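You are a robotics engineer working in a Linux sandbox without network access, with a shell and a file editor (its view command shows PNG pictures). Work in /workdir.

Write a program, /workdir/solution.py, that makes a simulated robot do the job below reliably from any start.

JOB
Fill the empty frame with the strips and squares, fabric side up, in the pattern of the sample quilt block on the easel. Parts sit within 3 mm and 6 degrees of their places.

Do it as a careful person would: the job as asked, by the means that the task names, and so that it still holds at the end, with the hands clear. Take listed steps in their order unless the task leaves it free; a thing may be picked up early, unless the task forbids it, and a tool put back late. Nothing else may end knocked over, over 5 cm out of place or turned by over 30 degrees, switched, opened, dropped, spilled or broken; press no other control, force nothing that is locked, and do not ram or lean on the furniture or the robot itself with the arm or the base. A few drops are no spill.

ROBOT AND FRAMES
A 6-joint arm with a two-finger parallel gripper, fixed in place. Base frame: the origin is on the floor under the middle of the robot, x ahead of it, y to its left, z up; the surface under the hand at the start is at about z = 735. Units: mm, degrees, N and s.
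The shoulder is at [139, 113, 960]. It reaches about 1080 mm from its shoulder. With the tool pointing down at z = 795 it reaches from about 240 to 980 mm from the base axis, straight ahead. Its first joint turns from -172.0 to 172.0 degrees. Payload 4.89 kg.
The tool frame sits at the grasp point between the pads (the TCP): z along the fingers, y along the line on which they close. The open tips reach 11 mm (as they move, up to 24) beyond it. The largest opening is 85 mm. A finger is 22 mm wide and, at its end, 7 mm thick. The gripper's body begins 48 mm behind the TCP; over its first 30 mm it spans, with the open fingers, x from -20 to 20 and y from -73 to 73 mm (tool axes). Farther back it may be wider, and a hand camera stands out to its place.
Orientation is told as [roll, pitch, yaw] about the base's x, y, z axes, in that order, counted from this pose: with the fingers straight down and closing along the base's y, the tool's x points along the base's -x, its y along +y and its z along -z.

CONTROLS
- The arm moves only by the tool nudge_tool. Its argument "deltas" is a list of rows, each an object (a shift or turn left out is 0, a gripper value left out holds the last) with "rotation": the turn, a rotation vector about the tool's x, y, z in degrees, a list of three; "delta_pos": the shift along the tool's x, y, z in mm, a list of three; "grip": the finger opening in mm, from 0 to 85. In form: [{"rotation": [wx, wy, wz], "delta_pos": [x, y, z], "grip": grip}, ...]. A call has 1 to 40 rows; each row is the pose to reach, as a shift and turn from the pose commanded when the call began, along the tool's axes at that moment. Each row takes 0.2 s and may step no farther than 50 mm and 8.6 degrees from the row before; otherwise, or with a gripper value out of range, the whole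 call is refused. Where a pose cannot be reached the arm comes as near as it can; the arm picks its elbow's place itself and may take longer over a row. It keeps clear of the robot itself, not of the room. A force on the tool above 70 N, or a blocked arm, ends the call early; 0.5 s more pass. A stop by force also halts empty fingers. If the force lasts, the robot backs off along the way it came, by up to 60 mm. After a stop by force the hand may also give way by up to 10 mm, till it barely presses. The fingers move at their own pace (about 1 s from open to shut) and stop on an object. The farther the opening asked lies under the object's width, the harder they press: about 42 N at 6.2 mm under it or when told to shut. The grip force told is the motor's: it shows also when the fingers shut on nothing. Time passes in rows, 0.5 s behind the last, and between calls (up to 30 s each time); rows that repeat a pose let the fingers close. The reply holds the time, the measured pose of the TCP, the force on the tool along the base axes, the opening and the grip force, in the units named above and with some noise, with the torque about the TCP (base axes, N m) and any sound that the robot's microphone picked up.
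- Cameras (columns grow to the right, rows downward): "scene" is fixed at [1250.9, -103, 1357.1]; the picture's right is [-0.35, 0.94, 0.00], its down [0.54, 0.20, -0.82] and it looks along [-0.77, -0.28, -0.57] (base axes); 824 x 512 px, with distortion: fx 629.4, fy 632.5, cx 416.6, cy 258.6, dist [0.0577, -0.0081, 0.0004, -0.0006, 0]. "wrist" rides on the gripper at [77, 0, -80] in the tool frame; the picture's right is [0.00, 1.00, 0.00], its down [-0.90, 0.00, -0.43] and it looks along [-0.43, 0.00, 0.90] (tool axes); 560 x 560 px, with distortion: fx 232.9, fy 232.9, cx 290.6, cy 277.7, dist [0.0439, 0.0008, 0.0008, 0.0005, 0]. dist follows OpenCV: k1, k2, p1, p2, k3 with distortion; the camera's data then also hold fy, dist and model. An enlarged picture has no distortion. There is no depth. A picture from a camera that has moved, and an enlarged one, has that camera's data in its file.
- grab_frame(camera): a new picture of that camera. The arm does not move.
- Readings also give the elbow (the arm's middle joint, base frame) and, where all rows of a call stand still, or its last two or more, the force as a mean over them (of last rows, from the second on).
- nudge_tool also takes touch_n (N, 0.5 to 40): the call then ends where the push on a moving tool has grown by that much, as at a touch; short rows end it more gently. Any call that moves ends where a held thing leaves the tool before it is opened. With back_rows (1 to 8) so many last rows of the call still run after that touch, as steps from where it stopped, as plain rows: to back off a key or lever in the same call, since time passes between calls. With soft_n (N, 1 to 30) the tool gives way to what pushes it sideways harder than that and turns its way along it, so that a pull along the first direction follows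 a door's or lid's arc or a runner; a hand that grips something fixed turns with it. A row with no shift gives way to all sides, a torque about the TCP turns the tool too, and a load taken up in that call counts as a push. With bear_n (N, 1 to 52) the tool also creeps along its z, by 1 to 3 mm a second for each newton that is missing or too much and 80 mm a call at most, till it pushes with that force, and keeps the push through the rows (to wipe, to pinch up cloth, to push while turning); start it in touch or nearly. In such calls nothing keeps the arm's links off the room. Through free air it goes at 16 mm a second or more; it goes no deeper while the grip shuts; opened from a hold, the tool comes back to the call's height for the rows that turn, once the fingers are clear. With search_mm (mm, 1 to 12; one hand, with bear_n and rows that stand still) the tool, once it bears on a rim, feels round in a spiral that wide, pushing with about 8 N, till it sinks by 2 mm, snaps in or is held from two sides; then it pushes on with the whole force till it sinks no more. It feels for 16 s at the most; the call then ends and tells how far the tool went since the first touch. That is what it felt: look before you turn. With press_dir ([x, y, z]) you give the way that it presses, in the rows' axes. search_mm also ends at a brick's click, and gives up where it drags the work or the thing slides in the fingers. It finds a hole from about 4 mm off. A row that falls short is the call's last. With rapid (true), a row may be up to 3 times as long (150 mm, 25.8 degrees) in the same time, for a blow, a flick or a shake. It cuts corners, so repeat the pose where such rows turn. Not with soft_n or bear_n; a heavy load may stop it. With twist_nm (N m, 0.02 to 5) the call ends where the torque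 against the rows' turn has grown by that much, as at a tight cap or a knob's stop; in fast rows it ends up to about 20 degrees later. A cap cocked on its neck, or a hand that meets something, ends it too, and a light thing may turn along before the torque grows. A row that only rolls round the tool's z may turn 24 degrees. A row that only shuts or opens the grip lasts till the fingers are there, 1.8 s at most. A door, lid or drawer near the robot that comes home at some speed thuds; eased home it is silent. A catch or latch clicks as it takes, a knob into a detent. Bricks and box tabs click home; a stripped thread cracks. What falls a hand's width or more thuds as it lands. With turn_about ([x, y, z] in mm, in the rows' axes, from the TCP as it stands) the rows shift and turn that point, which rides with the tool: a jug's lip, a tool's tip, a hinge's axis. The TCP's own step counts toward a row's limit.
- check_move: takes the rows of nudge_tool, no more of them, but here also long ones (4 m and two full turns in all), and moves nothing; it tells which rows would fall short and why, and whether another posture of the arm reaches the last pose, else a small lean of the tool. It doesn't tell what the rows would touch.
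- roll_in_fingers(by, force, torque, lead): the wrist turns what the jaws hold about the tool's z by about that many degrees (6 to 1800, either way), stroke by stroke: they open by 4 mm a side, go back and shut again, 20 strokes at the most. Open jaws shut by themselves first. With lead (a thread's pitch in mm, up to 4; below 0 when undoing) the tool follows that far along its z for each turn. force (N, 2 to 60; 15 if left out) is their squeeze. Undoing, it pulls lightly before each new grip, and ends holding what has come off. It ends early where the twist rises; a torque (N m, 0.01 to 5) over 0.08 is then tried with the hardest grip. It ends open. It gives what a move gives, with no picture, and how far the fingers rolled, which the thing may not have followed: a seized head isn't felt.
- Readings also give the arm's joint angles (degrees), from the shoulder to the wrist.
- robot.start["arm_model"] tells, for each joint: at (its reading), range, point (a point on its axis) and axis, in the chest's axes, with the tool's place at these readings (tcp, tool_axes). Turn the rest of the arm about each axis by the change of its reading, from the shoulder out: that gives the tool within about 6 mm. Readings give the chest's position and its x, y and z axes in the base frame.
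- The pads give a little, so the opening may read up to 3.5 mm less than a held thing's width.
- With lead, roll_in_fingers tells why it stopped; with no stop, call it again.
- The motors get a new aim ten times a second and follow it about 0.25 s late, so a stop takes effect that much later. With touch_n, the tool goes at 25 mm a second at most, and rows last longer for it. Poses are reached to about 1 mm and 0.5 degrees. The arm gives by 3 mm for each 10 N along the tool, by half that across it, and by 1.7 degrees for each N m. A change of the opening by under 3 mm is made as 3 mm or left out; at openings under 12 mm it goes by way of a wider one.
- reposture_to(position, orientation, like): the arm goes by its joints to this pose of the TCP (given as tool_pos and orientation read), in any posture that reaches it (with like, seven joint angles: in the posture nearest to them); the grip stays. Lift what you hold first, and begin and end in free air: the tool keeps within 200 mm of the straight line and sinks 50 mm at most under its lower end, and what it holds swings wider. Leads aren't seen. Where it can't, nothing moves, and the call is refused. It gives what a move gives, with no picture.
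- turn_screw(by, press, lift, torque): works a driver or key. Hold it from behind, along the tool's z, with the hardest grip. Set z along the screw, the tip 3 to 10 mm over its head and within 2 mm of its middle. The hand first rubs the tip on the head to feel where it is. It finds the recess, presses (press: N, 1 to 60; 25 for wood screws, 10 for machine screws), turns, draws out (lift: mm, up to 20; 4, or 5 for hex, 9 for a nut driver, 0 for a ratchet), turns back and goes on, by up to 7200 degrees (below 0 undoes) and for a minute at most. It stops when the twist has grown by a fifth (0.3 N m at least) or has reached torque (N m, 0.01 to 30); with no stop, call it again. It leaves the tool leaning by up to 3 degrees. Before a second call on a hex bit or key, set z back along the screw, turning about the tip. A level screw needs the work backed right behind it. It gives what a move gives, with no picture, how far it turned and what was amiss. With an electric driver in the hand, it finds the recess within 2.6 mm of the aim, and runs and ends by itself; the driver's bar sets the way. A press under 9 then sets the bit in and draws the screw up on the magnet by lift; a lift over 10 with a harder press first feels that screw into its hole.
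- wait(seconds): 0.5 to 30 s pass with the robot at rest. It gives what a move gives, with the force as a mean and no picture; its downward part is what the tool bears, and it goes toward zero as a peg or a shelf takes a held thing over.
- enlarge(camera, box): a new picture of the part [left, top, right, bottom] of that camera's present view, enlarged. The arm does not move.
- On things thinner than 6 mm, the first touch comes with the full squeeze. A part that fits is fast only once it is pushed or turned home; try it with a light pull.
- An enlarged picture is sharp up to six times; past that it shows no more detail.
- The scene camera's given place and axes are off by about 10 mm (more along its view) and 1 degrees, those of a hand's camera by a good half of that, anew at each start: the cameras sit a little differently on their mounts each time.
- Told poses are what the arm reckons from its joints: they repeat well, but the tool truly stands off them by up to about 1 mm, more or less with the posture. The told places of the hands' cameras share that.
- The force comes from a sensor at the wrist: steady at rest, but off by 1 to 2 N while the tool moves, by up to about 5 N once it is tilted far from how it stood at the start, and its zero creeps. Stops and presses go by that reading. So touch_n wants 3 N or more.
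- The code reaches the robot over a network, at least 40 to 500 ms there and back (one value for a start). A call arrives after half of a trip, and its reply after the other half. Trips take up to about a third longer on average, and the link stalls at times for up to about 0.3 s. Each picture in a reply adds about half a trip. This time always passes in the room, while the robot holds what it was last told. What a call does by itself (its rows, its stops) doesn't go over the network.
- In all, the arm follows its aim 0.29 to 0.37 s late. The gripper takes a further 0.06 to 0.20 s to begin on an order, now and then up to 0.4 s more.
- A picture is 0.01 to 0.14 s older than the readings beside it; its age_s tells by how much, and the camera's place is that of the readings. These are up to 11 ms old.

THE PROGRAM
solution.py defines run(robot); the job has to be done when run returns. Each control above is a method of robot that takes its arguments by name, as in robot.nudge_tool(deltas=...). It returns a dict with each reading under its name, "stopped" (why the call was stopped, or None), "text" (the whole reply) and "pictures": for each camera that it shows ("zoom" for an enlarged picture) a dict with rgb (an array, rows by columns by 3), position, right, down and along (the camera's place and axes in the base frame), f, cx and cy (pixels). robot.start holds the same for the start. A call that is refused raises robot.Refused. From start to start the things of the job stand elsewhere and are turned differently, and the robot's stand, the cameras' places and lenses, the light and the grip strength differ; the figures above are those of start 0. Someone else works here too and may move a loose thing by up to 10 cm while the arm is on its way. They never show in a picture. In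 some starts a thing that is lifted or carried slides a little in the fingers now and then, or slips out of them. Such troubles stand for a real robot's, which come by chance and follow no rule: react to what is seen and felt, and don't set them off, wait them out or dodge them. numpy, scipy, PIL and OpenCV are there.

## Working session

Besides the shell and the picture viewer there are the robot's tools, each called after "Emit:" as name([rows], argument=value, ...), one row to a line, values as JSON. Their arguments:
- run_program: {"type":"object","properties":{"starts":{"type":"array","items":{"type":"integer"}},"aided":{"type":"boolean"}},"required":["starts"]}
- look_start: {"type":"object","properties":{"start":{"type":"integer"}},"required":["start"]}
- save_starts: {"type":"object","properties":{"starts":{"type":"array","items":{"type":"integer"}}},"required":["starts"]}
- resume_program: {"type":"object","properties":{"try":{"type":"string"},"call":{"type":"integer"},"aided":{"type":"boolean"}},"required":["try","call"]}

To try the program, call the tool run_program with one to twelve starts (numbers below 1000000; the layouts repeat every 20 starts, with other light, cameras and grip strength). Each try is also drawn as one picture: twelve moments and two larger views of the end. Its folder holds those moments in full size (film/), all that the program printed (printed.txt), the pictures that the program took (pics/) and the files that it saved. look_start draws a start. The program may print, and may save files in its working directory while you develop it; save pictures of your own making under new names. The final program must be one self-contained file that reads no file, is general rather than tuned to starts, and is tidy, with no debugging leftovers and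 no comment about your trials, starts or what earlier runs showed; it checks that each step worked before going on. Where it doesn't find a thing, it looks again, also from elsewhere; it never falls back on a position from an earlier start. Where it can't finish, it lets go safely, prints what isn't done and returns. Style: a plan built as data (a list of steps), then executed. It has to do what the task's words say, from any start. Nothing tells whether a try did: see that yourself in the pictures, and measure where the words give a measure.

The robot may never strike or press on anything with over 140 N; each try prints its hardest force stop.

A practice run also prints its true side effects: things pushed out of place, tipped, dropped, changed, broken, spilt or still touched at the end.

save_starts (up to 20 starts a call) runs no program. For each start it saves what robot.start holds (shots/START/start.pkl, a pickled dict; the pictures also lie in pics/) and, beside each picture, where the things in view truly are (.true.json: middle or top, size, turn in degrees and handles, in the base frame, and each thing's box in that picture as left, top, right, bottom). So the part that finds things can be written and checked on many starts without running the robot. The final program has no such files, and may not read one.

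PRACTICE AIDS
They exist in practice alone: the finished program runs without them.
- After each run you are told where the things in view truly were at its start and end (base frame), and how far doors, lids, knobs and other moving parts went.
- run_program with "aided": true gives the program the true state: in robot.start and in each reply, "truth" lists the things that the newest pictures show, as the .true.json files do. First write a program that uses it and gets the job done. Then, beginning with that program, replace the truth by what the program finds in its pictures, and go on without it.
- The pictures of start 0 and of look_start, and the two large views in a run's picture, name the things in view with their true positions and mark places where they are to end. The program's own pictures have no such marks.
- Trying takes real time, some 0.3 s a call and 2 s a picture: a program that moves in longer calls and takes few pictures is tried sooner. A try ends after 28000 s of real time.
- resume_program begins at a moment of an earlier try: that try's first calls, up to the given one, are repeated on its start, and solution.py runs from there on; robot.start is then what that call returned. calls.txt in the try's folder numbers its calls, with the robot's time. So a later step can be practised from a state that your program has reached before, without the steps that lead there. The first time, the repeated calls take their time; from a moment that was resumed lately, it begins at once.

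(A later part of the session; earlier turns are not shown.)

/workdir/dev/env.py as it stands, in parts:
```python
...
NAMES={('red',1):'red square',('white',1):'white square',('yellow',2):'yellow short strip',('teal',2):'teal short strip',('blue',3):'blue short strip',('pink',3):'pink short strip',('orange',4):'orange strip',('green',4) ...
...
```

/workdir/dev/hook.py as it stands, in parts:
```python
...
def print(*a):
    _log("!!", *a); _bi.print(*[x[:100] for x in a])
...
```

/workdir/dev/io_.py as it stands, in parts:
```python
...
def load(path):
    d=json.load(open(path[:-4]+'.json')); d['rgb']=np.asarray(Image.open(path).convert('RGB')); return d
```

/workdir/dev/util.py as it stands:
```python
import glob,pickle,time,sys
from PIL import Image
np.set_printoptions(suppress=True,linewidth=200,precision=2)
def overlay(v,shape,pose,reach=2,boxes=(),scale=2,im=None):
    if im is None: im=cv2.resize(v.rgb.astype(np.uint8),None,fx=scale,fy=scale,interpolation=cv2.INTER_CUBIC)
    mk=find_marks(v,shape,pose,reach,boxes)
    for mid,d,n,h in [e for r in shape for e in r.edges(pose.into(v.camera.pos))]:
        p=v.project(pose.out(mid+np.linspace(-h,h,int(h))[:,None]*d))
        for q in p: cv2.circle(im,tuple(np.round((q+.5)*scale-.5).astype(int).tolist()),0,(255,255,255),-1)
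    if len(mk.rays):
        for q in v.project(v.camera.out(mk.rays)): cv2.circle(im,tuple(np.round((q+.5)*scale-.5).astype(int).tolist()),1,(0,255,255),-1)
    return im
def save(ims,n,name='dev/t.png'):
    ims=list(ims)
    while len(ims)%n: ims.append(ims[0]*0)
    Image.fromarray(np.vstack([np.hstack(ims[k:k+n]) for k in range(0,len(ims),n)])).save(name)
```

```bash
cd /workdir && cat src/e_job.py
```

```text
@dataclass
class Piece:
    """A strip or square: its slot in the frame, the way from there into free room, and where it lies."""
    colour: str
    cells: int
    slot: Pose
    room: np.ndarray
    pose: Pose = None
    laid: bool = False

    def __str__(self):
        return f"the {self.colour} square" if self.cells == 1 else f"the {self.colour} strip of {self.cells} cells"

    @property
    def turns(self):
        """The turns that leave the piece looking the same."""
        return range(0, 360, 90 if self.cells == 1 else 180)

    def box(self, pose=None):
        return Box(pose or self.pose, *piece_size(self.cells), self.colour)

    def shape(self, pose=Pose.at()):
        return piece_shape(self.colour, self.cells, pose)


def laying_order(tiling):
    """The pieces from the outside in, so that each can be laid against the wall or the ones before it."""
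    free, left, pieces = set(np.ndindex(GRID, GRID)), list(tiling), []

    def open_sides(cells):
        return [(x, y) for x, y in ((1, 0), (-1, 0), (0, 1), (0, -1))
                if all((row + y, col + x) in free for row, col in cells)]

    while left:
        colour, cells = min(left, key=lambda entry: (len(open_sides(entry[1])), -len(entry[1])))
        pieces.append(Piece(colour, len(cells), block_pose(cells, FLOOR_H), np.r_[np.sum([(0, 0), *open_sides(cells)], 0), 0.0]))
        left.remove((colour, cells))
        free -= set(cells)
    return pieces


class Job:
    SURVEY_H = 315.0
    HOVER = 55.0
    CARRY_H = 40.0
    GRIP_DEPTH = 8.0
    OPEN = 36.0
    EASE = 2.0
    SWAY = 1.3

    def __init__(self, robot):
        self.robot, self.arm = robot, Arm(robot)
        start = robot.start["pictures"]["wrist"]
        self.lens, self.lens_hand = View(start, TABLE_TINT), self.arm.pose
        self.table, self.tint, self.mount = TABLE_Z, TABLE_TINT, np.zeros(6)
        self.frame = self.easel = self.held = self.in_hand = None
        self.views, self.pieces = [], []

    # Looking

    def look(self, box=None, margin=0.0):
        """A picture from the hand: all of it, or enlarged round a box."""
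        if box is None:
            picture = self.robot.grab_frame(camera="wrist")["pictures"]["wrist"]
        else:
            pixels = self.lens.project(self.lens_hand.out(self.arm.pose.into(box.corners(margin))))
            limit = min(self.lens.rgb.shape[:2])
            low, high = np.clip([pixels.min(0), pixels.max(0)], 0, limit)
            size = max(*(high - low), limit / 4)
            left, top = np.clip((low + high - size) / 2, 0, limit - size)
            window = [int(value) for value in (left, top, left + size, top + size)]
            picture = self.robot.enlarge(camera="wrist", box=window)["pictures"]["zoom"]
        return View(picture, self.tint, self.mount, hand_boxes(self.arm.pose, self.arm.opening))

    def look_round(self, point, turns):
        """Pictures from high over a point, with the hand at these turns of the wrist."""
        out = (point - self.arm.base) * (1, 1, 0)
        above = self.arm.base + out * np.clip(np.linalg.norm(out), 350, 790) / np.linalg.norm(out)
        yaws, views = self.arm.swing(above) + np.array(turns), []
        for yaw in sorted(yaws, key=lambda yaw: yaw * np.sign(yaws.mean() - self.arm.aim[3] + 1e-6)):
            self.travel(np.r_[above[:2], self.table + self.SURVEY_H, yaw, 0, 0], grip=85)
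            views.append(self.look())
        return views

    def on_table(self, point):
        return np.r_[point[:2], self.table]

    def frame_box(self):
        return Box(self.frame, 2 * FRAME_OUT, 2 * FRAME_OUT, WALL_H)

    def low_boxes(self, piece):
        """The frame's walls and the pieces other than this one, where they are known to be."""
        walls = [Box(self.frame * Pose.at(yaw=turn) * Pose.at((FRAME_OUT + FRAME_IN) / 2),
                     FRAME_OUT - FRAME_IN, 2 * FRAME_OUT, WALL_H) for turn in range(0, 360, 90)]
        return walls + [other.box() for other in self.pieces if other is not piece and other.pose]

    def other_boxes(self, piece):
        return self.easel.boxes() + self.low_boxes(piece)

    # Moving

    def travel(self, goal, grip=None):
        """Take the hand to the goal by a way clear of the easel; a load is kept low."""
        balls = hand_balls(self.arm.opening)
        if grip is not None:
            balls = np.r_[balls, hand_balls(grip)]
        if self.held:
            balls = np.r_[balls, box_balls(self.held.box(self.in_hand))]
        spots, low = [self.arm.aim[:3], goal[:3]], min(self.arm.aim[2], goal[2])
        spots += [spot + (self.arm.base - spot) * 0.15 for spot in spots]
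        if self.easel:
            spots += [self.easel.pose.out(heading(turn) * 230 + (0, 28, 0)) for turn in range(0, 360, 45)]
        heights = (low, max(self.arm.aim[2], goal[2]), self.table + 245)
        vias = {(x, y, max(z, low)) for x, y, _ in spots for z in heights}
        way = self.arm.route(goal, balls, [self.easel] if self.easel else [], vias, 0.01 if self.held else 0.0)
        self.arm.go(*way, step=20 if self.held else 40, grip=grip)

    def feel_down(self, lowest, force):
        """Lower the hand gently; True if it touched something before its fingertips came to the height."""
        goal = raised(self.arm.aim, lowest + tip_depth(self.arm.opening) - self.arm.aim[2])
        return not self.arm.move(goal, step=1.2, touch=force)

    def tips(self):
        return self.arm.pose.pos[2] - tip_depth(self.arm.opening)

    def rise(self, height):
        """Lift the fingertips straight up to this height over the table."""
        self.arm.go(raised(self.arm.aim, max(self.table + height - self.tips(), 0)), step=12)

    # Finding things

    def find_frame(self):
        """Find the frame with the fixed camera, and look at it and all round it from above."""
        self.rise(self.SURVEY_H - 30)
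        picture = self.robot.grab_frame(camera="scene")["pictures"]["scene"]
        scene = View(picture, table_tint(picture["rgb"]))
        sight = scene.camera.axes[:, 2]
        middle = scene.camera.pos + sight * (self.table - scene.camera.pos[2]) / sight[2]
        guess = search_frame(scene, middle, 360)[1].pos
        for point in (guess, middle, *(middle + heading(turn) * 300 for turn in range(0, 360, 90))):
            self.views = self.look_round(point, range(-150, 151, 60))
            self.tint = np.median([table_tint(view.rgb) for view in self.views], axis=0)
            for view in self.views:
                view.tint[:2] = self.tint
            finds = [search_frame(view, self.on_table(self.arm.aim), 300) for view in self.views[::2]]
            score, self.frame = max(finds, key=lambda find: find[0])
            if score > 0.4 and sum(np.linalg.norm(pose.pos - self.frame.pos) < 40 for _, pose in finds) > 1:
                return
        raise Trouble("the frame was not found")

    def measure_frame(self):
        """Touch the frame's floor for its height, then look at it from four sides to true up the hand camera."""
        self.find_frame()
        self.travel(np.r_[self.frame.pos[:2], self.table + 90, self.arm.aim[3:]], grip=0)
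        self.arm.go(raised(self.arm.aim, -35))
        if not self.feel_down(self.table - 10, 4):
            raise Trouble("the floor of the frame was not felt")
        touched = np.r_[self.arm.pose.pos[:2], self.tips() - FLOOR_H]
        self.rise(80)
        self.frame.pos[2], swing, views = touched[2], self.arm.swing(touched), []
        for index, turn in enumerate(np.array([135, 45, -45, -135]) * np.sign(self.arm.aim[3] - swing)):
            hand = Pose.at(*self.frame.pos, swing + turn) * Pose.at(10, 25 * (-1) ** index, 120)
            self.travel(stance_of(hand, swing + turn), grip=85)
            views.append(self.look(self.frame_box(), 25))
        mount, self.frame, share = calibrate(views, self.frame)
        if share < 0.55 or np.abs(self.frame.into(touched)).max() > FRAME_IN - 14:
            raise Trouble("the views of the frame do not agree")
        self.table, self.mount = touched[2], mount
        for view in self.views:
            view.remount(mount)

    def study_sample(self):
        """Read the sample, and turn its pattern to lie in the frame as it looks from in front of the easel."""
        self.rise(self.SURVEY_H - 50)
        rough = search_easel(self.views, self.frame.pos, 390, 7.5, np.arange(0, 360, 10))[1]
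        for side in (0, 35, -35):
            yaw = bearing(rough.pose.pos - self.frame.pos) + side
            hand = Pose.at(*(rough.face.pos - heading(yaw) * 130 + UP * 180), yaw, -25)
            stance = self.arm.windings(hand)[0]
            swing = self.arm.swing(hand.pos)
            stance[3] = np.clip(stance[3], swing - 150, swing + 150)
            if self.arm.survey(stance[None], hand_balls(85), [])[0][0]:
                self.travel(stance, grip=85)
                result = read_sample(self.look(Box(rough.face, 144, 144, 0), 55), rough)
                if result:
                    self.easel, self.pieces = result[0], laying_order(result[1])
                    self.frame = self.frame * Pose.at(yaw=90 * round((self.easel.pose.yaw - self.frame.yaw) / 90))
                    return
        self.views = self.look_round(rough.pose.pos, range(-150, 151, 60))
        raise Trouble("the sample could not be read")

    def spot_pieces(self, views, middle, reach, pieces):
        """Note where the views show these pieces on the table."""
        boxes = self.easel.boxes() + [piece.box() for piece in self.pieces if piece.laid]
        fits = search_pieces(views, [(piece.colour, piece.cells) for piece in pieces], self.on_table(middle), reach, boxes)
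        for piece, fit in zip(pieces, fits):
            piece.pose = fit.pose if fit else piece.pose

    def find_pieces(self):
        self.spot_pieces(self.views, self.frame.pos, 480, self.pieces)

    def hunt(self, piece):
        """Look for a piece that is not where it was thought to be, from ever more places."""
        last, piece.pose = piece.pose, None
        behind = self.easel.pose.out([0, 150, 0])
        ring = [self.frame.out(heading(turn) * 280) for turn in range(0, 360, 60)]
        for point in ([last.pos] if last else []) + [behind, self.frame.pos, *ring]:
            views = self.look_round(point, (-120, 0, 120))
            self.spot_pieces(views, point, 330, [other for other in self.pieces if not other.laid])
            if piece.pose:
                return
        raise Trouble(f"{piece} was not found")

    def track_frame(self, view, reaches=(2.5, 1.5)):
        """Follow the frame and what is laid in it in a close view; False if it is not about where it was."""
        laid = [piece for piece in self.pieces if piece.laid]
        shape = frame_shape()[:1] + [ring for piece in laid for ring in piece.shape(piece.slot)]
        boxes = self.other_boxes(self.held) + ([self.held.box(self.arm.pose * self.in_hand)] if self.held else [])
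        fit = fit_shape([view], shape, self.frame, (reaches[0], reaches[0], 0, reaches[0] / 2, 0, 0), reaches, boxes)
        if fit.fixed:
            self.set_frame(fit.pose)
        return fit.fixed

    def set_frame(self, pose):
        for piece in self.pieces:
            if piece.laid:
                piece.pose = pose * self.frame.inverse() * piece.pose
        self.frame = pose

    def refind_frame(self):
        """Look for the frame after it has been moved."""
        middle = self.frame.pos
        for turn in (0, 120, -120):
            stance = np.r_[middle[:2], self.table + 200, self.arm.swing(middle) + turn, 0, 0]
            self.travel(stance)
            view = self.look()
            contents, old = [piece.box(piece.slot) for piece in self.pieces if piece.laid], self.frame
            pose = search_frame(view, middle, 240, contents)[1]
            self.set_frame(pose if contents else pose * Pose.at(yaw=90 * round((old.yaw - pose.yaw) / 90)))
            if self.track_frame(view, (6, 4, 2.5)):
                return
            self.set_frame(old)
        raise Trouble("the frame was not found again")

    # Taking up

    def choose_grasp(self, piece):
        """The plainest grasp that is in reach and leaves room for the hand, and whether it is a straight one."""
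        low = [*self.low_boxes(piece), Box(Pose.at(*piece.pose.pos[:2], self.table - 50), 900, 900, 50)]
        offsets = np.arange(1 - piece.cells, piece.cells) * CELL / 2
        stances, costs = [], []
        for turn, offset, pitch, roll in product(piece.turns, offsets, range(-24, 25, 6), range(-18, 19, 6)):
            tips = Pose.at(offset, 0, PIECE_H - self.GRIP_DEPTH - 0.1 * abs(roll), turn, pitch, roll)
            hand = piece.pose * tips * Pose.at(z=tip_depth(CELL))
            outward = np.linalg.norm(hand.out([-77, 0, 0]) - self.frame.pos) - np.linalg.norm(hand.pos - self.frame.pos)
            stances.append(self.arm.windings(hand)[0])
            costs.append(abs(offset) + 3 * abs(pitch) + 4 * abs(roll) + 0.04 * outward)
        stances, balls = np.array(stances), hand_balls(self.OPEN)
        reached, gap = self.arm.survey(stances, balls, [self.easel])
        reached_above, gap_above = self.arm.survey(raised(stances, self.HOVER), balls, [self.easel])
        gap, low_gap = np.minimum(gap, gap_above), self.arm.survey(stances, balls, low)[1]
        costs += 5 * np.maximum(10 - gap, 0) + 12 * np.maximum(2 - low_gap, 0) + 0.05 * np.abs(stances[:, 3] - self.arm.aim[3])
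        costs[~(reached & reached_above & (gap > 1) & (low_gap > -2))] = np.inf
        if not np.isfinite(costs.min()):
            raise Trouble(f"{piece} is out of the hand's reach")
        return stances[costs.argmin()]

    def close_in(self, piece):
        """Hover over the piece till a close look confirms where it lies; gives the grasp."""
        for _ in range(5):
            if piece.pose is None:
                self.hunt(piece)
            self.travel(raised(self.choose_grasp(piece), self.HOVER), grip=self.OPEN)
            view, boxes = self.look(piece.box(), 25), self.other_boxes(piece)
            fit = fit_shape([view], piece.shape(), piece.pose, (8, 8, 0, 8, 0, 0), (8, 4, 2), boxes)
            if fit.sound and has_colour([view], fit.pose, piece.colour, piece.cells, boxes):
                piece.pose = fit.pose
                grasp = self.choose_grasp(piece)
                if np.abs(raised(grasp, self.HOVER) - self.arm.aim).max() < 15:
                    return grasp
            else:
                self.hunt(piece)
        raise Trouble(f"{piece} could not be made out")

    def holding(self):
        return self.arm.opening > CELL - 4.5

    def take(self, piece):
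        """Grip the piece by the upper part of its sides and lift it."""
        grasp = self.close_in(piece)
        self.arm.go(raised(grasp, 30), raised(grasp, self.GRIP_DEPTH + 6), step=20)
        if not self.arm.move(grasp, step=2, touch=5):
            raise Trouble(f"the fingers met something at {piece}")
        self.arm.grip(CELL - 7)
        if not self.holding() or self.arm.opening > CELL + 2:
            raise Trouble(f"{piece} was not gripped")
        self.held, self.in_hand = piece, square_to_pads(self.arm.pose.inverse() * piece.pose)
        self.arm.go(raised(self.arm.aim, self.CARRY_H), step=10)

    # Putting down

    def stance_for(self, pose):
        """The stance that brings the held piece to this pose, or to a like one, with most ease."""
        stances = np.concatenate([self.arm.windings(pose * Pose.at(yaw=turn) * self.in_hand.inverse())
                                  for turn in self.held.turns])
        reached, gap = self.arm.survey(stances, hand_balls(CELL + 6), [self.easel])
        costs = np.abs(stances[:, 3] - self.arm.aim[3]) + 40 * np.maximum(10 - gap, 0)
        costs[~reached | (gap < -3)] = np.inf
        if not np.isfinite(costs.min()):
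            raise Trouble(f"the hand has no room to put down {self.held}")
        return stances[costs.argmin()]

    def release(self):
        self.held.pose = self.arm.pose * self.in_hand
        self.arm.grip(CELL + 7)
        self.held = None

    def set_aside(self):
        """Put the held piece down on a bare part of the table near the frame."""
        piece = self.held
        spot = free_spot(self.views, self.frame.pos, self.arm.pose.pos, piece.cells, self.arm, self.easel,
                         [self.frame_box(), *self.other_boxes(piece)])
        stance = self.stance_for(spot)
        self.travel(raised(stance, self.CARRY_H))
        self.arm.go(raised(stance, 10), step=10)
        self.arm.move(raised(stance, -6), step=1.2, touch=4)
        self.release()
        piece.pose = Pose.at(*piece.pose.pos[:2], self.table, piece.pose.yaw)
        self.rise(60)

    def aim_at_slot(self, piece):
        """Bring the held piece over its slot, and measure it and the frame in one picture."""
        for _ in range(4):
            over = self.frame * piece.slot.shifted(piece.room * self.EASE + UP * (self.CARRY_H - FLOOR_H))
            self.travel(self.stance_for(over))
            view, hand = self.look(self.frame_box(), 12), self.arm.pose
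            fit = fit_shape([view], piece.shape(), hand * self.in_hand,
                            (1, 0.3, 0.2, 0.2, 0.1, 0), (2, 1.5), self.other_boxes(piece))
            if not fit.whole:
                fit = fit_shape([view], piece.shape(), hand * self.in_hand,
                                (8, 0.3, 4, 0.2, 4, 0), (10, 6, 3, 1.5), self.other_boxes(piece))
            if not (self.holding() and fit.whole):
                raise Trouble(f"{piece} has slipped")
            self.in_hand = hand.inverse() * fit.pose
            if self.track_frame(view):
                return
            self.refind_frame()
        raise Trouble("the frame does not stay in place")

    def insert(self, piece):
        """Rock the piece in, a little off its neighbour, draw it against that and let it go."""
        self.aim_at_slot(piece)
        slot = self.frame * piece.slot
        seat = self.stance_for(slot)
        seat[4:] = np.where(np.abs(seat[4:]) < 2, 0, seat[4:])
        seat[:3] += slot.pos - (Pose.at(*seat) * self.in_hand).pos
        under_fingers = Pose.at(*seat).out([(0, y, -tip_depth(CELL) - 2) for y in (-17, 17)])
        beside = any(other.laid and other.box().distance(under_fingers).min() < 2 for other in self.pieces)
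        lowest = self.table + (FLOOR_H + PIECE_H if beside else WALL_H) + 1.5
        drop = max(lowest + tip_depth(CELL) - seat[2], 0.8)
        room = self.frame.axes @ piece.room
        tight = [axis for axis in self.frame.axes.T[:2] if abs(axis @ room) < 0.5]
        self.arm.settle(raised(shifted(seat, room * self.EASE), PIECE_H + 3))
        aim = raised(self.arm.aim, seat[2] - self.arm.pose.pos[2])
        way = []
        for entry in (PIECE_H, WALL_H - FLOOR_H):
            if entry > drop + 4:
                sways = [axis * sign * self.SWAY for sign in (1, -1) for axis in tight] * (4 // len(tight))
                way += [raised(shifted(aim, sway), entry - depth)
                        for sway, depth in zip(sways, np.linspace(0.5, 4.5, len(sways)))]
        self.arm.move(*way, raised(aim, drop), step=1.4, touch=16)
        if not self.holding() or self.arm.pose.pos[2] > seat[2] + drop + 3:
            raise Trouble(f"{piece} did not go into its slot")
        if room.any():
            self.arm.move(shifted(self.arm.aim, -room * (self.EASE + 2)), step=1, touch=10)
        self.release()
        piece.pose = slot

    def press(self, piece):
        """Press the piece home with shut fingers; gives how high its top stands over its place."""
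        top = self.table + FLOOR_H + PIECE_H
        self.rise(top - self.table + 14)
        self.arm.go(np.r_[piece.pose.pos[:2], self.arm.aim[2:4], 0, 0])
        self.arm.grip(0)
        self.feel_down(top - 4, 6)
        return self.tips() - top

    def check_laid(self, piece):
        self.rise(75)
        self.arm.grip(self.OPEN)
        view = self.look(self.frame_box(), 12)
        if not self.track_frame(view):
            self.refind_frame()
        slot = self.frame * piece.slot
        fit = fit_shape([view], piece.shape(), slot, (3, 3, 0, 3, 0, 0), (3, 1.5), self.other_boxes(piece))
        piece.pose = fit.pose
        return fit

    def lay(self, piece):
        self.take(piece)
        x, _, _, _, pitch, roll = stance_of(self.in_hand, 0)
        if self.arm.pose.tilt > 3 or abs(x) > 13:
            self.set_aside()
            self.take(piece)
        self.insert(piece)
        proud = self.press(piece)
        self.check_laid(piece)
        if abs(proud) > 2:
            raise Trouble(f"{piece} does not lie flat")
        piece.laid = True

    def recover(self):
        """Get the hand free and empty after a step that failed."""
        if self.held and self.holding():
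            self.rise(self.CARRY_H + PIECE_H - self.GRIP_DEPTH)
            self.set_aside()
        if self.held:
            self.held.pose = Pose.at(*self.on_table(self.arm.pose.pos))
        self.held = None
        self.arm.grip(self.OPEN)
        self.rise(70)

    def withdraw(self):
        self.look_round(self.frame.pos, [0])


def square_to_pads(pose):
    """The pose in the hand that a piece takes when the pads have centred it and turned it flat against them."""
    turn = Pose.at(yaw=90 * round(pose.yaw / 90))
    x, _, z, _, pitch, _ = stance_of(pose * turn.inverse(), 0)
    return Pose.at(x, 0, z, pitch=pitch) * turn


def free_spot(views, middle, near, cells, arm, easel, boxes):
    """A pose on bare table, well in reach, with room for the fingers round a piece of this many cells."""
    reach, step, bare, count = 400, 5.0, 0, 0
    for view in views:
        tints, valid = view.plan(middle, reach, step)
        bare, count = bare + valid * (np.linalg.norm(tints[..., :2], axis=-1) < 0.16), count + valid
    ticks = np.arange(-reach, reach + step / 2, step)
    points = middle + np.stack([*np.meshgrid(ticks, ticks), np.zeros((len(ticks),) * 2)], -1)
    bare = bare > 0.5 * count
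    for box in boxes:
        bare &= box.distance(points + UP * 5) > 4
    out = np.linalg.norm((points - arm.base)[..., :2], axis=-1)
    bare &= (out > 330) & (out < 880) & (easel.distance(points + UP * 20) > 70)
    way = np.linalg.norm((points - middle)[..., :2], axis=-1) + np.linalg.norm((points - near)[..., :2], axis=-1)

    def score_at(angle):
        clear = band_means(bare, np.ones_like(bare), angle, step)(0, 0, cells * CELL + 30, CELL + 50, 0)
        return clear - band_means(way, np.ones_like(bare), angle, step)(0, 0, step, step, 1e4) / 2e4

    score, pose = best_places(score_at, range(0, 180, 15), middle, reach, step, 1, 50)[0]
    if score < 0.9:
        raise Trouble("there is no free place on the table")
    return pose


def carry_out(job, plan, tries):
    """Do the steps in their order; gives the steps that are left when one has failed too often."""
    for index, (name, action, *arguments) in enumerate(plan):
        for _ in range(tries):
            try:
                action(*arguments)
                break
            except Trouble as trouble:
                print(f"{name}: {trouble}")
                job.recover()
        else:
            return [step[0] for step in plan[index:]]
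    return []


def run(robot):
    job = Job(robot)
    left = carry_out(job, [("measure the frame", job.measure_frame),
                           ("read the sample", job.study_sample),
                           ("find the pieces", job.find_pieces)], 3)
    left = left or carry_out(job, [*((f"lay {piece}", job.lay, piece) for piece in job.pieces),
                                   ("withdraw", job.withdraw)], 3)
    print("Not done: " + "; ".join(left) if left else "The block is laid.")
```

```bash
cd /workdir && cat build.sh dev/hook.py dev/judge.py dev/env.py dev/show_n.py; ls dev runs; nproc; free -g
```

```text
#!/bin/bash
cd /workdir
python3 - "$@" <<'P'
import sys,glob
s='\n\n'.join(open(f).read().rstrip('\n')+'\n' for f in sorted(glob.glob('src/*.py')))
for extra in sys.argv[1:]: s+=open(f'dev/{extra}.py').read()
open('solution.py','w').write(s)
compile(s,'solution.py','exec')
P


# ---- development logging only ----
import pickle as _pk, time as _time, traceback as _tb, builtins as _bi
np.set_printoptions(suppress=True, linewidth=200, precision=2)
_LOG = open("log.txt", "w"); _META = []; _S = {"n": 0, "pic": 0, "job": None, "truth": {}}
def _log(*a):
    _bi.print(*a, file=_LOG, flush=True)
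def print(*a):
    _log("!!", *a); _bi.print(*[x[:100] for x in a])
class _Spy:
    def __init__(s, r): s._r = r; s.start = r.start; s.Refused = r.Refused
    def __getattr__(s, k):
        def call(**kw):
            r = getattr(s._r, k)(**kw); _S["n"] += 1
            for t in r.get("truth") or []: _S["truth"][t["name"]] = t
            if k == "nudge_tool":
                _log(f"   #{_S['n']} t{r['time']:.0f} n{len(kw['deltas'])}", "T" if "touch_n" in kw else "", r["tool_pos"], r["orientation"], "F", r.get("mean force", r["ft_force"]), "op", r["opening"], r["finger_force"], (r["stopped"] or "")[:60], r.get("heard") or "")
            return r
        return call
_look = Job.look
def _l(self, *a):
    v = _look(self, *a); v.n = _S["n"]
    _META.append(dict(n=v.n, tint=self.tint, mount=self.mount, hand=(self.arm.pose.pos, self.arm.pose.axes), opening=self.arm.opening, table=self.table,
                      frame=self.frame and (self.frame.pos, self.frame.axes), easel=self.easel and (self.easel.pose.pos, self.easel.pose.axes),
                      pieces=[(p.colour, p.cells, p.pose and (p.pose.pos, p.pose.axes), p.laid, (p.slot.pos, p.slot.axes)) for p in self.pieces], truth=dict(_S["truth"])))
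    return v
Job.look = _l
_fit = fit_shape
def fit_shape(views, shape, pose, slack, reaches, boxes=()):
    f = _fit(views, shape, pose, slack, reaches, boxes)
    if len(views) <= 2 and shape[0].colour != "wood":
        _log(f"  fit#{getattr(views[0], 'n', '')}", shape[0].colour, "d", stance_of(pose.inverse() * f.pose, 0), f.hits[:4], f.sought[:4], round(f.share, 2), "" if f.sound else "unsound" if f.fixed else "LOST")
    return f
def _wrap(name, show=lambda s, r: ""):
    f = getattr(Job, name)
    def g(self, *a):
        _log(">", name, *[x for x in a if isinstance(x, Piece)]); t = _time.process_time()
        r = f(self, *a); x = show(self, r)
        if x: _log("<", name, x, f"cpu {_time.process_time() - t:.1f}")
        return r
    setattr(Job, name, g)
_wrap("measure_frame", lambda s, r: f"table {s.table:.1f} mount {s.mount} frame {stance_of(s.frame, 0)}")
_wrap("study_sample", lambda s, r: f"easel {stance_of(s.easel.pose, 0)}")
_wrap("find_pieces", lambda s, r: "missing " + str([str(p) for p in s.pieces if not p.pose]))
_wrap("take", lambda s, r: f"in hand {stance_of(s.in_hand, 0)}")
_wrap("aim_at_slot", lambda s, r: f"in hand {stance_of(s.in_hand, 0)}")
_wrap("press", lambda s, r: f"proud {r:.2f}")
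for _n in ("hunt", "insert", "set_aside", "refind_frame", "check_laid", "recover", "lay"): _wrap(_n)
_run = run
def run(robot):
    try:
        _run(_Spy(robot))
    except Exception:
        _log(_tb.format_exc()); _bi.print(_tb.format_exc()[-600:])
    finally:
        _pk.dump(_META, open("meta.pkl", "wb"))
"""summary of runs: troubles, laid offsets"""
import sys,glob,re,numpy as np
for d in sorted(glob.glob(f'runs/{sys.argv[1]}_*')):
    L=open(d+'/log.txt').read().split('\n')
    off=[];prev=''
    for i,l in enumerate(L):
        if l.startswith('> '): prev=l
        m=re.match(r'  fit#\d+ (\w+) d \[(.*?)\]',l)
        if m and prev.startswith('> check_laid') and m[1]!='None': off.append([float(x) for x in m[2].split()])
    off=np.array(off).reshape(-1,6)
    ev=[l[2:].split(' the')[0] for l in L if re.match(r'> (hunt|set_aside|refind|recover|turn|drag|locate)',l)]
    print(d[5:],'laid',len(off),'maxoff',np.abs(off[:,[0,1,3]]).max(0).round(1) if len(off) else '',ev,[l[3:90] for l in L if l.startswith('!!') or 'Error' in l])
exec(''.join(open(f'/workdir/src/{n}.py').read()+'\n\n' for n in('a_head','b_vision','c_search','d_arm'))+open('/workdir/dev/util.py').read())
cal=pickle.load(open('/workdir/dev/cal.pkl','rb'))
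NAMES={('red',1):'red square',('white',1):'white square',('yellow',2):'yellow short strip',('teal',2):'teal short strip',('blue',3):'blue short strip',('pink',3):'pink short strip',('orange',4):'orange strip',('green',4):'green strip',('purple',5):'purple long strip',('yellow',5):'yellow long strip',('pink',6):'pink long strip'}
def mk(l,tint,m):
    v=View(l[1],tint,m); r=v.told.axes[:,0]; yaw=bearing(r)-90; pitch=np.degrees(np.arcsin(v.told.axes[2,2]*-1))-64.6
    v.blockers=hand_boxes(Pose.at(*l[2],yaw,pitch),l[3]); return v
exec(open('/workdir/dev/io_.py').read())
exec(open('/workdir/src/e_job.py').read())
def shot(run,n):
    """the view of call n of a run, with the program's beliefs before it"""
    M=pickle.load(open(f'{run}/meta.pkl','rb')); k=[m['n'] for m in M].index(n); m=M[k]
    fs=sorted((f for f in glob.glob(f'{run}/pics/*.png') if 'scene' not in f and '/000_' not in f),key=lambda f:int(f.split('/')[-1].split('_')[0]))
    d=load(fs[k])
    hand=Pose(*m['hand']); v=View(d,m['tint'],m['mount'],hand_boxes(hand,m['opening']))
    m['hand']=hand; m['frame']=m['frame'] and Pose(*m['frame']); m['easel']=m['easel'] and Easel(Pose(*m['easel']))
    m['pieces']=[Piece(c,k,Pose(*s),None,p and Pose(*p),l) for c,k,p,l,s in m['pieces']]
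    return v,m
exec(open('dev/env.py').read())
ims=[]
for a in sys.argv[2:]:
    run,n=a.split(':'); v,m=shot('runs/'+run,int(n))
    ims.append(cv2.resize(v.rgb.astype(np.uint8),(int(sys.argv[1]),)*2,interpolation=cv2.INTER_CUBIC))
save(ims,min(len(ims),3 if len(ims)!=4 else 2))
dev:
cal.pkl
col.py
env.py
hook.py
io_.py
judge.py
lay.py
layouts.pkl
lib0.py
m0.png
m1.png
m2.png
m3.png
meas.py
mont.py
mont2.py
show.py
show_n.py
t.png
t2.png
t2.py
t3.py
t4.py
t5.py
t6.py
t7.py
t_cal.py
tile.py
util.py
w0.png

runs:
002_start14
003_start14
004_start14
005_start14
006_start14
007_start20
007_start21
008_start22
008_start23
008_start25
008_start26
008_start28
008_start30
008_start31
008_start32
008_start33
008_start36
008_start37
008_start38
009_start22
010_start20
010_start22
011_start20
011_start21
011_start23
011_start24
011_start25
011_start26
2
               total        used        free      shared  buff/cache   available
Mem:               3           0           3           0           0           3
Swap:              0           0           0
```

```bash
cd /workdir && python3 dev/judge.py 011; ls runs/011_start23 | head -20
```

```text
011_start20 laid 6 maxoff [0.7 2.  0.3] ['recover', 'recover', 'recover'] ['lay the blue strip of 3 cells: the arm was stopped: stopped in row 2: the held thing le', "lay the blue strip of 3 cells: the blue strip of 3 cells is out of the hand's reach", "lay the blue strip of 3 cells: the blue strip of 3 cells is out of the hand's reach", 'Not done: lay the blue strip of 3 cells; lay the teal strip of 2 cells; lay the yellow ']
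011_start21 laid 7 maxoff [2.  1.7 1.5] ['recover', 'set_aside', 'recover', 'recover'] ['lay the blue strip of 3 cells: the blue strip of 3 cells did not go into its slot', 'lay the blue strip of 3 cells: the blue strip of 3 cells does not lie flat', "lay the blue strip of 3 cells: the blue strip of 3 cells is out of the hand's reach", 'Not done: lay the blue strip of 3 cells; lay the teal strip of 2 cells; lay the yellow ']
011_start23 laid 7 maxoff [0.7 1.6 1.3] ['recover', 'recover', 'recover', 'recover'] ['lay the pink strip of 3 cells: the arm was stopped: stopped in row 5: the held thing le', 'lay the blue strip of 3 cells: the blue strip of 3 cells does not lie flat', "lay the blue strip of 3 cells: the blue strip of 3 cells is out of the hand's reach", "lay the blue strip of 3 cells: the blue strip of 3 cells is out of the hand's reach", 'Not done: lay the blue strip of 3 cells; lay the teal strip of 2 cells; lay the yellow ']
011_start24 laid 11 maxoff [2.2 1.1 0.7] [] ['The block is laid.']
011_start25 laid 10 maxoff [0.9 1.3 1.8] ['recover', 'hunt', 'hunt', 'recover', 'set_aside', 'recover', 'set_aside', 'hunt', 'hunt', 'recover'] ['lay the green strip of 4 cells: the arm was stopped: stopped in row 6: the held thing l', 'lay the red square: the red square did not go into its slot', 'lay the white square: the white square has slipped', 'lay the white square: the arm fell short of its aim']
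011_start26 laid 0 maxoff  ['recover', 'recover', 'recover'] ['measure the frame: the frame was not found', 'measure the frame: the frame was not found', 'measure the frame: the frame was not found', 'Not done: measure the frame; read the sample; find the pieces']
calls.txt
film
film.png
log.txt
meta.pkl
pics
printed.txt
solution.py
```

```bash
cd /workdir && awk '/> lay the pink strip of 3/,0' runs/011_start23/log.txt | cut -c1-190 | head -130; cat runs/011_start23/printed.txt
```

```text
> lay the pink strip of 3 cells
> take the pink strip of 3 cells
   #127 t294 n16  [616.5, -651.3, 824.8] [0.0, -0.3, 21.2] F [-0.6, 1.2, 0.2] op 36.0 0.0  
  fit#128 pink d [-0.59 -0.22  0.   -0.09  0.    0.  ] [ 8 32  8 32] [ 8 32  8 32] 1.0 
   #129 t296 n4  [616.5, -651.6, 783.5] [0.0, -0.3, 21.1] F [-0.1, 1.1, 0.9] op 36.0 0.0  
   #130 t299 n8 T [616.5, -651.5, 769.5] [0.0, -0.3, 21.1] F [-0.4, 1.0, 0.1] op 36.0 0.1  
   #131 t301 n3  [616.5, -651.6, 769.6] [0.0, -0.3, 21.2] F [-0.47, 0.95, 0.41] op 24.1 26.7  
   #132 t303 n5  [615.9, -651.1, 809.3] [-0.1, -0.3, 21.2] F [-0.3, 0.6, 0.3] op 17.1 0.1 stopped in row 5: the held thing left the tool; the commande 
!! lay the pink strip of 3 cells: the arm was stopped: stopped in row 5: the held thing left the tool; the commanded pose is now the measured one
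> recover
   #133 t305 n3  [615.9, -651.1, 809.3] [-0.1, -0.3, 21.2] F [-0.55, 0.52, 0.14] op 36.5 0.0  
   #134 t307 n3  [616.1, -651.2, 827.5] [-0.1, -0.3, 21.2] F [-0.5, 0.5, -0.2] op 36.5 0.1  
> lay the pink strip of 3 cells
> take the pink strip of 3 cells
   #135 t309 n4  [616.3, -651.3, 824.0] [0.1, 0.0, -0.2] F [-0.8, 0.7, 0.1] op 36.5 0.0  
  fit#136 pink d [ 1.22  1.03  0.   21.17  0.    0.  ] [ 8 32  8 32] [ 8 32  8 32] 1.0 
   #137 t311 n4  [617.5, -649.5, 824.0] [0.1, -0.1, 21.2] F [-0.4, 0.9, 0.3] op 36.5 0.1  
  fit#138 pink d [-0.23 -0.07  0.    0.01  0.    0.  ] [ 8 32  8 32] [ 8 32  8 32] 1.0 
   #139 t314 n4  [617.0, -650.0, 782.2] [0.1, -0.1, 21.1] F [-0.4, 0.9, 0.5] op 36.5 0.0  
   #140 t316 n8 T [617.1, -650.1, 768.4] [0.1, -0.1, 21.1] F [-0.8, 0.7, 0.1] op 36.5 0.1  
   #141 t319 n3  [617.1, -650.1, 768.5] [0.1, -0.1, 21.1] F [-0.61, 0.81, 0.03] op 24.1 25.8  
   #142 t321 n5  [616.8, -650.0, 808.8] [0.1, -0.1, 21.1] F [-0.9, 0.9, -1.1] op 24.1 26.3  
< take in hand [ -0.27   0.   -34.     0.     0.1    0.  ] cpu 0.5
> insert the pink strip of 3 cells
> aim_at_slot the pink strip of 3 cells
   #143 t324 n9  [481.5, -574.4, 808.0] [0.0, 0.1, -4.5] F [-0.5, 0.8, -0.3] op 24.1 26.2  
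  fit#144 pink d [-0.22  0.31 -0.01  0.02 -0.01  0.  ] [ 8 11  8 15] [ 8 11  8 19] 0.91 
  fit#144 None d [0.56 0.38 0.   0.04 0.   0.  ] [40 29  0 35] [40 29  0 35] 0.91 
< aim_at_slot in hand [ -0.49   0.31 -34.01   0.02   0.09   0.  ] cpu 0.1
   #145 t326 n3  [481.4, -575.2, 800.3] [0.0, 0.1, -4.5] F [-0.6, 0.9, 0.0] op 24.1 26.0  
   #146 t327 n2  [481.4, -575.1, 800.2] [0.1, 0.1, -4.5] F [-0.4, 0.7, -0.1] op 24.1 26.6  
   #147 t329 n2  [480.7, -576.1, 800.1] [0.1, 0.1, -4.5] F [-0.5, 1.0, 0.3] op 24.1 26.5  
   #148 t330 n2  [479.8, -575.5, 800.2] [0.0, 0.1, -4.5] F [-0.5, 1.0, 0.5] op 24.1 26.1  
   #149 t331 n2  [481.1, -575.1, 799.9] [0.1, 0.1, -4.0] F [-0.5, 0.7, -0.4] op 24.1 26.1  
   #150 t337 n21 T [481.0, -575.6, 789.4] [0.1, 0.1, -4.0] F [-0.3, 1.0, 0.0] op 24.1 25.6  
   #151 t339 n5 T [480.9, -578.3, 789.5] [0.2, 0.0, -4.1] F [0.2, 3.5, 0.4] op 24.1 26.3  
   #152 t340 n3  [480.4, -579.1, 789.4] [0.2, 0.0, -4.1] F [-0.12, 1.57, 0.02] op 30.7 0.1  
> press the pink strip of 3 cells
   #153 t342 n2  [480.2, -578.9, 801.1] [0.2, 0.0, -4.1] F [-0.4, 0.7, -0.6] op 30.7 0.0  
   #154 t343 n2  [480.4, -576.6, 801.0] [0.2, 0.1, -4.1] F [-0.3, 0.9, 0.2] op 30.7 0.0  
   #155 t345 n3  [480.5, -576.5, 801.0] [0.2, 0.1, -4.1] F [-0.27, 0.69, 0.04] op 0.0 21.8  
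   #156 t349 n16 T [480.8, -576.6, 787.7] [0.2, 0.0, -4.1] F [0.2, 1.0, 0.7] op 0.0 21.3 stopped in row 16: the force on the tool changed by as much  
< press proud -0.10 cpu 0.0
> check_laid the pink strip of 3 cells
   #157 t351 n5  [480.6, -576.6, 833.6] [0.2, 0.1, -4.1] F [-0.8, 1.0, -0.3] op 0.0 21.5  
   #158 t354 n3  [480.6, -576.6, 833.6] [0.2, 0.1, -4.1] F [-0.62, 0.98, -0.41] op 36.0 0.0  
  fit#159 None d [-0.   -0.15  0.   -0.07  0.    0.  ] [38 32 13 33] [40 32 13 33] 0.85 unsound
  fit#159 pink d [-0.   -1.58  0.   -0.1   0.    0.  ] [ 0 28  0 24] [ 0 32  0 29] 0.85 LOST
> lay the blue strip of 3 cells
> take the blue strip of 3 cells
   #160 t357 n7  [679.6, -500.3, 823.4] [0.4, -0.2, 25.3] F [-0.4, 0.9, -0.2] op 36.0 0.0  
  fit#161 blue d [-0.26  0.04  0.    0.3   0.    0.  ] [ 8 32  8 32] [ 8 32  8 32] 1.0 
   #162 t359 n4  [679.1, -500.9, 782.2] [0.4, -0.2, 25.2] F [-1.1, 1.1, 0.3] op 36.0 0.0  
   #163 t362 n8 T [679.1, -500.7, 769.0] [0.4, -0.2, 25.2] F [-0.4, 1.2, 0.3] op 36.0 0.1  
   #164 t364 n3  [679.1, -500.7, 769.0] [0.4, -0.2, 25.2] F [-0.11, 1.42, 0.43] op 24.1 26.0  
   #165 t366 n5  [678.9, -500.3, 808.7] [0.4, -0.2, 25.2] F [0.1, 1.6, -0.6] op 24.1 26.6  
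< take in hand [ -0.64   0.   -34.5    0.     0.2    0.  ] cpu 0.3
> insert the blue strip of 3 cells
> aim_at_slot the blue strip of 3 cells
   #166 t369 n10  [506.4, -530.5, 809.1] [0.0, -0.7, 85.5] F [-0.3, 0.6, 0.0] op 24.1 26.3  
  fit#167 blue d [ 0.1   0.    0.04 -0.03 -0.   -0.  ] [ 8 19  8 15] [ 8 19  8 18] 0.94 
  fit#167 None d [-0.15  0.56  0.   -0.08  0.    0.  ] [35 40 29  0] [35 40 29  2] 0.82 unsound
< aim_at_slot in hand [ -0.53   0.   -34.46  -0.03   0.2   -0.  ] cpu 0.1
   #168 t371 n3  [506.7, -530.5, 800.7] [0.3, -0.2, 85.5] F [-0.6, 1.0, 0.2] op 24.1 26.2  
   #169 t372 n2  [506.0, -531.3, 800.7] [0.3, -0.2, 85.5] F [-0.4, 0.8, -0.2] op 24.1 26.3  
   #170 t378 n22 T [506.3, -530.6, 791.6] [0.0, 0.0, 85.5] F [0.0, 2.5, 5.7] op 24.1 26.2  
   #171 t380 n5 T [508.8, -531.1, 791.2] [0.2, 0.0, 85.5] F [-3.8, 1.5, 4.8] op 24.1 26.0  
   #172 t382 n3  [508.8, -531.0, 791.3] [0.2, 0.1, 85.5] F [-0.63, 1.02, 0.0] op 30.7 0.0  
> press the blue strip of 3 cells
   #173 t383 n2  [509.7, -531.4, 799.1] [-0.1, -0.4, 85.5] F [-0.2, 1.0, -0.5] op 30.7 0.0  
   #174 t385 n2  [508.1, -531.6, 799.0] [-0.1, -0.3, 85.5] F [-0.1, 1.2, -0.1] op 30.7 0.1  
   #175 t387 n3  [508.1, -531.6, 799.0] [-0.1, -0.3, 85.5] F [-0.43, 1.16, -0.08] op 0.0 21.7  
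   #176 t389 n14 T [508.2, -531.8, 798.6] [0.0, -0.3, 85.5] F [-0.6, 1.6, 0.1] op 0.0 21.6 stopped in row 5: the force on the tool changed by as much a 
< press proud 10.80 cpu 0.0
> check_laid the blue strip of 3 cells
   #177 t390 n4  [508.6, -531.6, 834.0] [-0.1, -0.3, 85.5] F [-0.3, 1.3, -0.6] op 0.0 21.4  
   #178 t393 n3  [508.7, -531.6, 834.0] [-0.1, -0.4, 85.5] F [-0.28, 1.18, -0.43] op 36.0 0.3  
  fit#179 None d [-0.35  0.24  0.   -0.01  0.    0.  ] [32 40 31 13] [33 40 31 14] 0.71 unsound
  fit#179 blue d [-0.56  0.35  0.   -1.29  0.    0.  ] [ 0  4  8 32] [ 0 32  8 32] 0.61 unsound
!! lay the blue strip of 3 cells: the blue strip of 3 cells does not lie flat
> recover
   #180 t395 n3  [508.7, -531.6, 834.0] [-0.1, -0.3, 85.5] F [-0.22, 1.26, -0.44] op 36.0 0.1  
   #181 t396 n2  [508.6, -531.6, 834.0] [-0.1, -0.3, 85.5] F [-0.22, 1.24, -0.43] op 36.0 0.1  
> lay the blue strip of 3 cells
> take the blue strip of 3 cells
!! lay the blue strip of 3 cells: the blue strip of 3 cells is out of the hand's reach
> recover
   #182 t398 n3  [508.7, -531.6, 834.0] [-0.1, -0.3, 85.5] F [-0.21, 1.21, -0.38] op 36.0 0.0  
   #183 t399 n2  [508.6, -531.6, 834.0] [-0.1, -0.4, 85.5] F [-0.19, 1.18, -0.37] op 36.0 0.2  
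> lay the blue strip of 3 cells
> take the blue strip of 3 cells
!! lay the blue strip of 3 cells: the blue strip of 3 cells is out of the hand's reach
> recover
   #184 t401 n3  [508.7, -531.6, 834.0] [-0.1, -0.4, 85.5] F [-0.18, 1.17, -0.39] op 36.0 0.1  
   #185 t403 n2  [508.7, -531.6, 834.0] [-0.1, -0.3, 85.5] F [-0.2, 1.17, -0.39] op 36.0 0.0  
!! Not done: lay the blue strip of 3 cells; lay the teal strip of 2 cells; lay the yellow strip of 2 cells; lay the red square; lay the white square; withdraw
lay the pink strip of 3 cells: the arm was stopped: stopped in row 5: the held thing left the tool; 
lay the blue strip of 3 cells: the blue strip of 3 cells does not lie flat
lay the blue strip of 3 cells: the blue strip of 3 cells is out of the hand's reach
lay the blue strip of 3 cells: the blue strip of 3 cells is out of the hand's reach
Not done: lay the blue strip of 3 cells; lay the teal strip of 2 cells; lay the yellow strip of 2 ce
```

```bash
cd /workdir && python3 dev/show_n.py 800 011_start23:159 011_start23:179
```

```text
(no output)
```

View /workdir/dev/t.png

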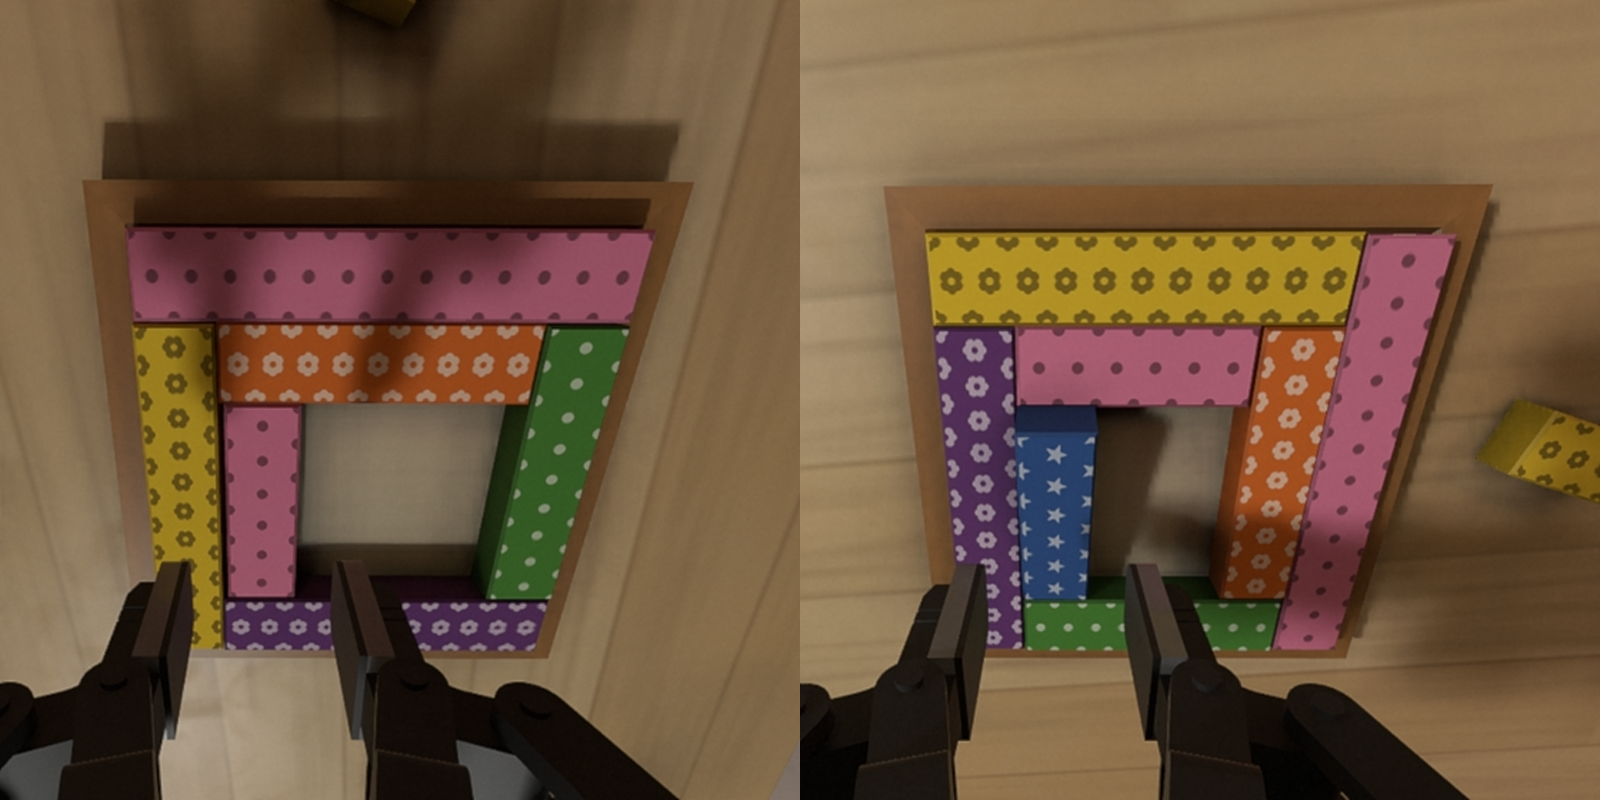

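```bash
cd /workdir && cat > dev/t8.py <<'E'
exec(open('dev/env.py').read())
run=sys.argv[1]
M=pickle.load(open(f'runs/{run}/meta.pkl','rb'))
for m in M:
    if m['n'] in [int(x) for x in sys.argv[2:]]:
        T=m['truth']; print('#',m['n'])
        for k,t in T.items():
            if 'frame' in k or k in NAMES.values(): print(k,{a:b for a,b in t.items() if a not in('name','box','size')})
E
python3 dev/t8.py 011_start23 159 179; cat dev/util.py dev/io_.py
```

```text
# 159
empty frame {'centre': [472.0, -541.0, 744.0], 'yaw': 175.0, 'tilt': 0, 'foot_top_z': [735.0, 754.0]}
red square {'centre': [229.0, -744.0, 744.0], 'yaw': -53.0, 'tilt': 0, 'foot_top_z': [735.0, 753.0]}
white square {'centre': [652.0, -708.0, 744.0], 'yaw': -32.0, 'tilt': 0, 'foot_top_z': [735.0, 753.0]}
yellow short strip {'centre': [323.0, -530.0, 744.0], 'yaw': -22.0, 'tilt': 0, 'foot_top_z': [735.0, 753.0]}
teal short strip {'centre': [682.0, -407.0, 744.0], 'yaw': 52.0, 'tilt': 0, 'foot_top_z': [735.0, 753.0]}
blue short strip {'centre': [679.0, -501.0, 744.0], 'yaw': 25.0, 'tilt': 0, 'foot_top_z': [735.0, 753.0]}
pink short strip {'centre': [480.0, -576.0, 755.0], 'yaw': 176.0, 'tilt': 0, 'foot_top_z': [746.0, 764.0]}
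orange strip {'centre': [435.0, -538.0, 755.0], 'yaw': -95.0, 'tilt': 0, 'foot_top_z': [746.0, 764.0]}
green strip {'centre': [477.0, -480.0, 755.0], 'yaw': 175.0, 'tilt': 0, 'foot_top_z': [746.0, 764.0]}
purple long strip {'centre': [533.0, -534.0, 755.0], 'yaw': -95.0, 'tilt': 0, 'foot_top_z': [746.0, 764.0]}
yellow long strip {'centre': [479.0, -602.0, 755.0], 'yaw': -5.0, 'tilt': 0, 'foot_top_z': [746.0, 764.0]}
pink long strip {'centre': [411.0, -536.0, 755.0], 'yaw': 85.0, 'tilt': 0, 'foot_top_z': [746.0, 764.0]}
# 179
empty frame {'centre': [472.0, -541.0, 744.0], 'yaw': 175.0, 'tilt': 0, 'foot_top_z': [735.0, 754.0]}
red square {'centre': [229.0, -744.0, 744.0], 'yaw': -53.0, 'tilt': 0, 'foot_top_z': [735.0, 753.0]}
white square {'centre': [652.0, -708.0, 744.0], 'yaw': -32.0, 'tilt': 0, 'foot_top_z': [735.0, 753.0]}
yellow short strip {'centre': [323.0, -530.0, 744.0], 'yaw': -22.0, 'tilt': 0, 'foot_top_z': [735.0, 753.0]}
teal short strip {'centre': [682.0, -407.0, 744.0], 'yaw': 52.0, 'tilt': 0, 'foot_top_z': [735.0, 753.0]}
blue short strip {'centre': [509.0, -532.0, 763.0], 'yaw': 85.0, 'tilt': 14, 'foot_top_z': [746.0, 780.0]}
pink short strip {'centre': [481.0, -578.0, 755.0], 'yaw': 175.0, 'tilt': 0, 'foot_top_z': [746.0, 764.0]}
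orange strip {'centre': [435.0, -538.0, 755.0], 'yaw': -95.0, 'tilt': 0, 'foot_top_z': [746.0, 764.0]}
green strip {'centre': [477.0, -480.0, 755.0], 'yaw': 175.0, 'tilt': 0, 'foot_top_z': [746.0, 764.0]}
purple long strip {'centre': [533.0, -534.0, 755.0], 'yaw': -95.0, 'tilt': 0, 'foot_top_z': [746.0, 764.0]}
yellow long strip {'centre': [479.0, -602.0, 755.0], 'yaw': -5.0, 'tilt': 0, 'foot_top_z': [746.0, 764.0]}
pink long strip {'centre': [411.0, -536.0, 755.0], 'yaw': 85.0, 'tilt': 0, 'foot_top_z': [746.0, 764.0]}
import glob,pickle,time,sys
from PIL import Image
np.set_printoptions(suppress=True,linewidth=200,precision=2)
def overlay(v,shape,pose,reach=2,boxes=(),scale=2,im=None):
    if im is None: im=cv2.resize(v.rgb.astype(np.uint8),None,fx=scale,fy=scale,interpolation=cv2.INTER_CUBIC)
    mk=find_marks(v,shape,pose,reach,boxes)
    for mid,d,n,h in [e for r in shape for e in r.edges(pose.into(v.camera.pos))]:
        p=v.project(pose.out(mid+np.linspace(-h,h,int(h))[:,None]*d))
        for q in p: cv2.circle(im,tuple(np.round((q+.5)*scale-.5).astype(int).tolist()),0,(255,255,255),-1)
    if len(mk.rays):
        for q in v.project(v.camera.out(mk.rays)): cv2.circle(im,tuple(np.round((q+.5)*scale-.5).astype(int).tolist()),1,(0,255,255),-1)
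    return im
def save(ims,n,name='dev/t.png'):
    ims=list(ims)
    while len(ims)%n: ims.append(ims[0]*0)
    Image.fromarray(np.vstack([np.hstack(ims[k:k+n]) for k in range(0,len(ims),n)])).save(name)
import json,numpy as np
from PIL import Image
def load(path):
    d=json.load(open(path[:-4]+'.json')); d['rgb']=np.asarray(Image.open(path).convert('RGB')); return d
```

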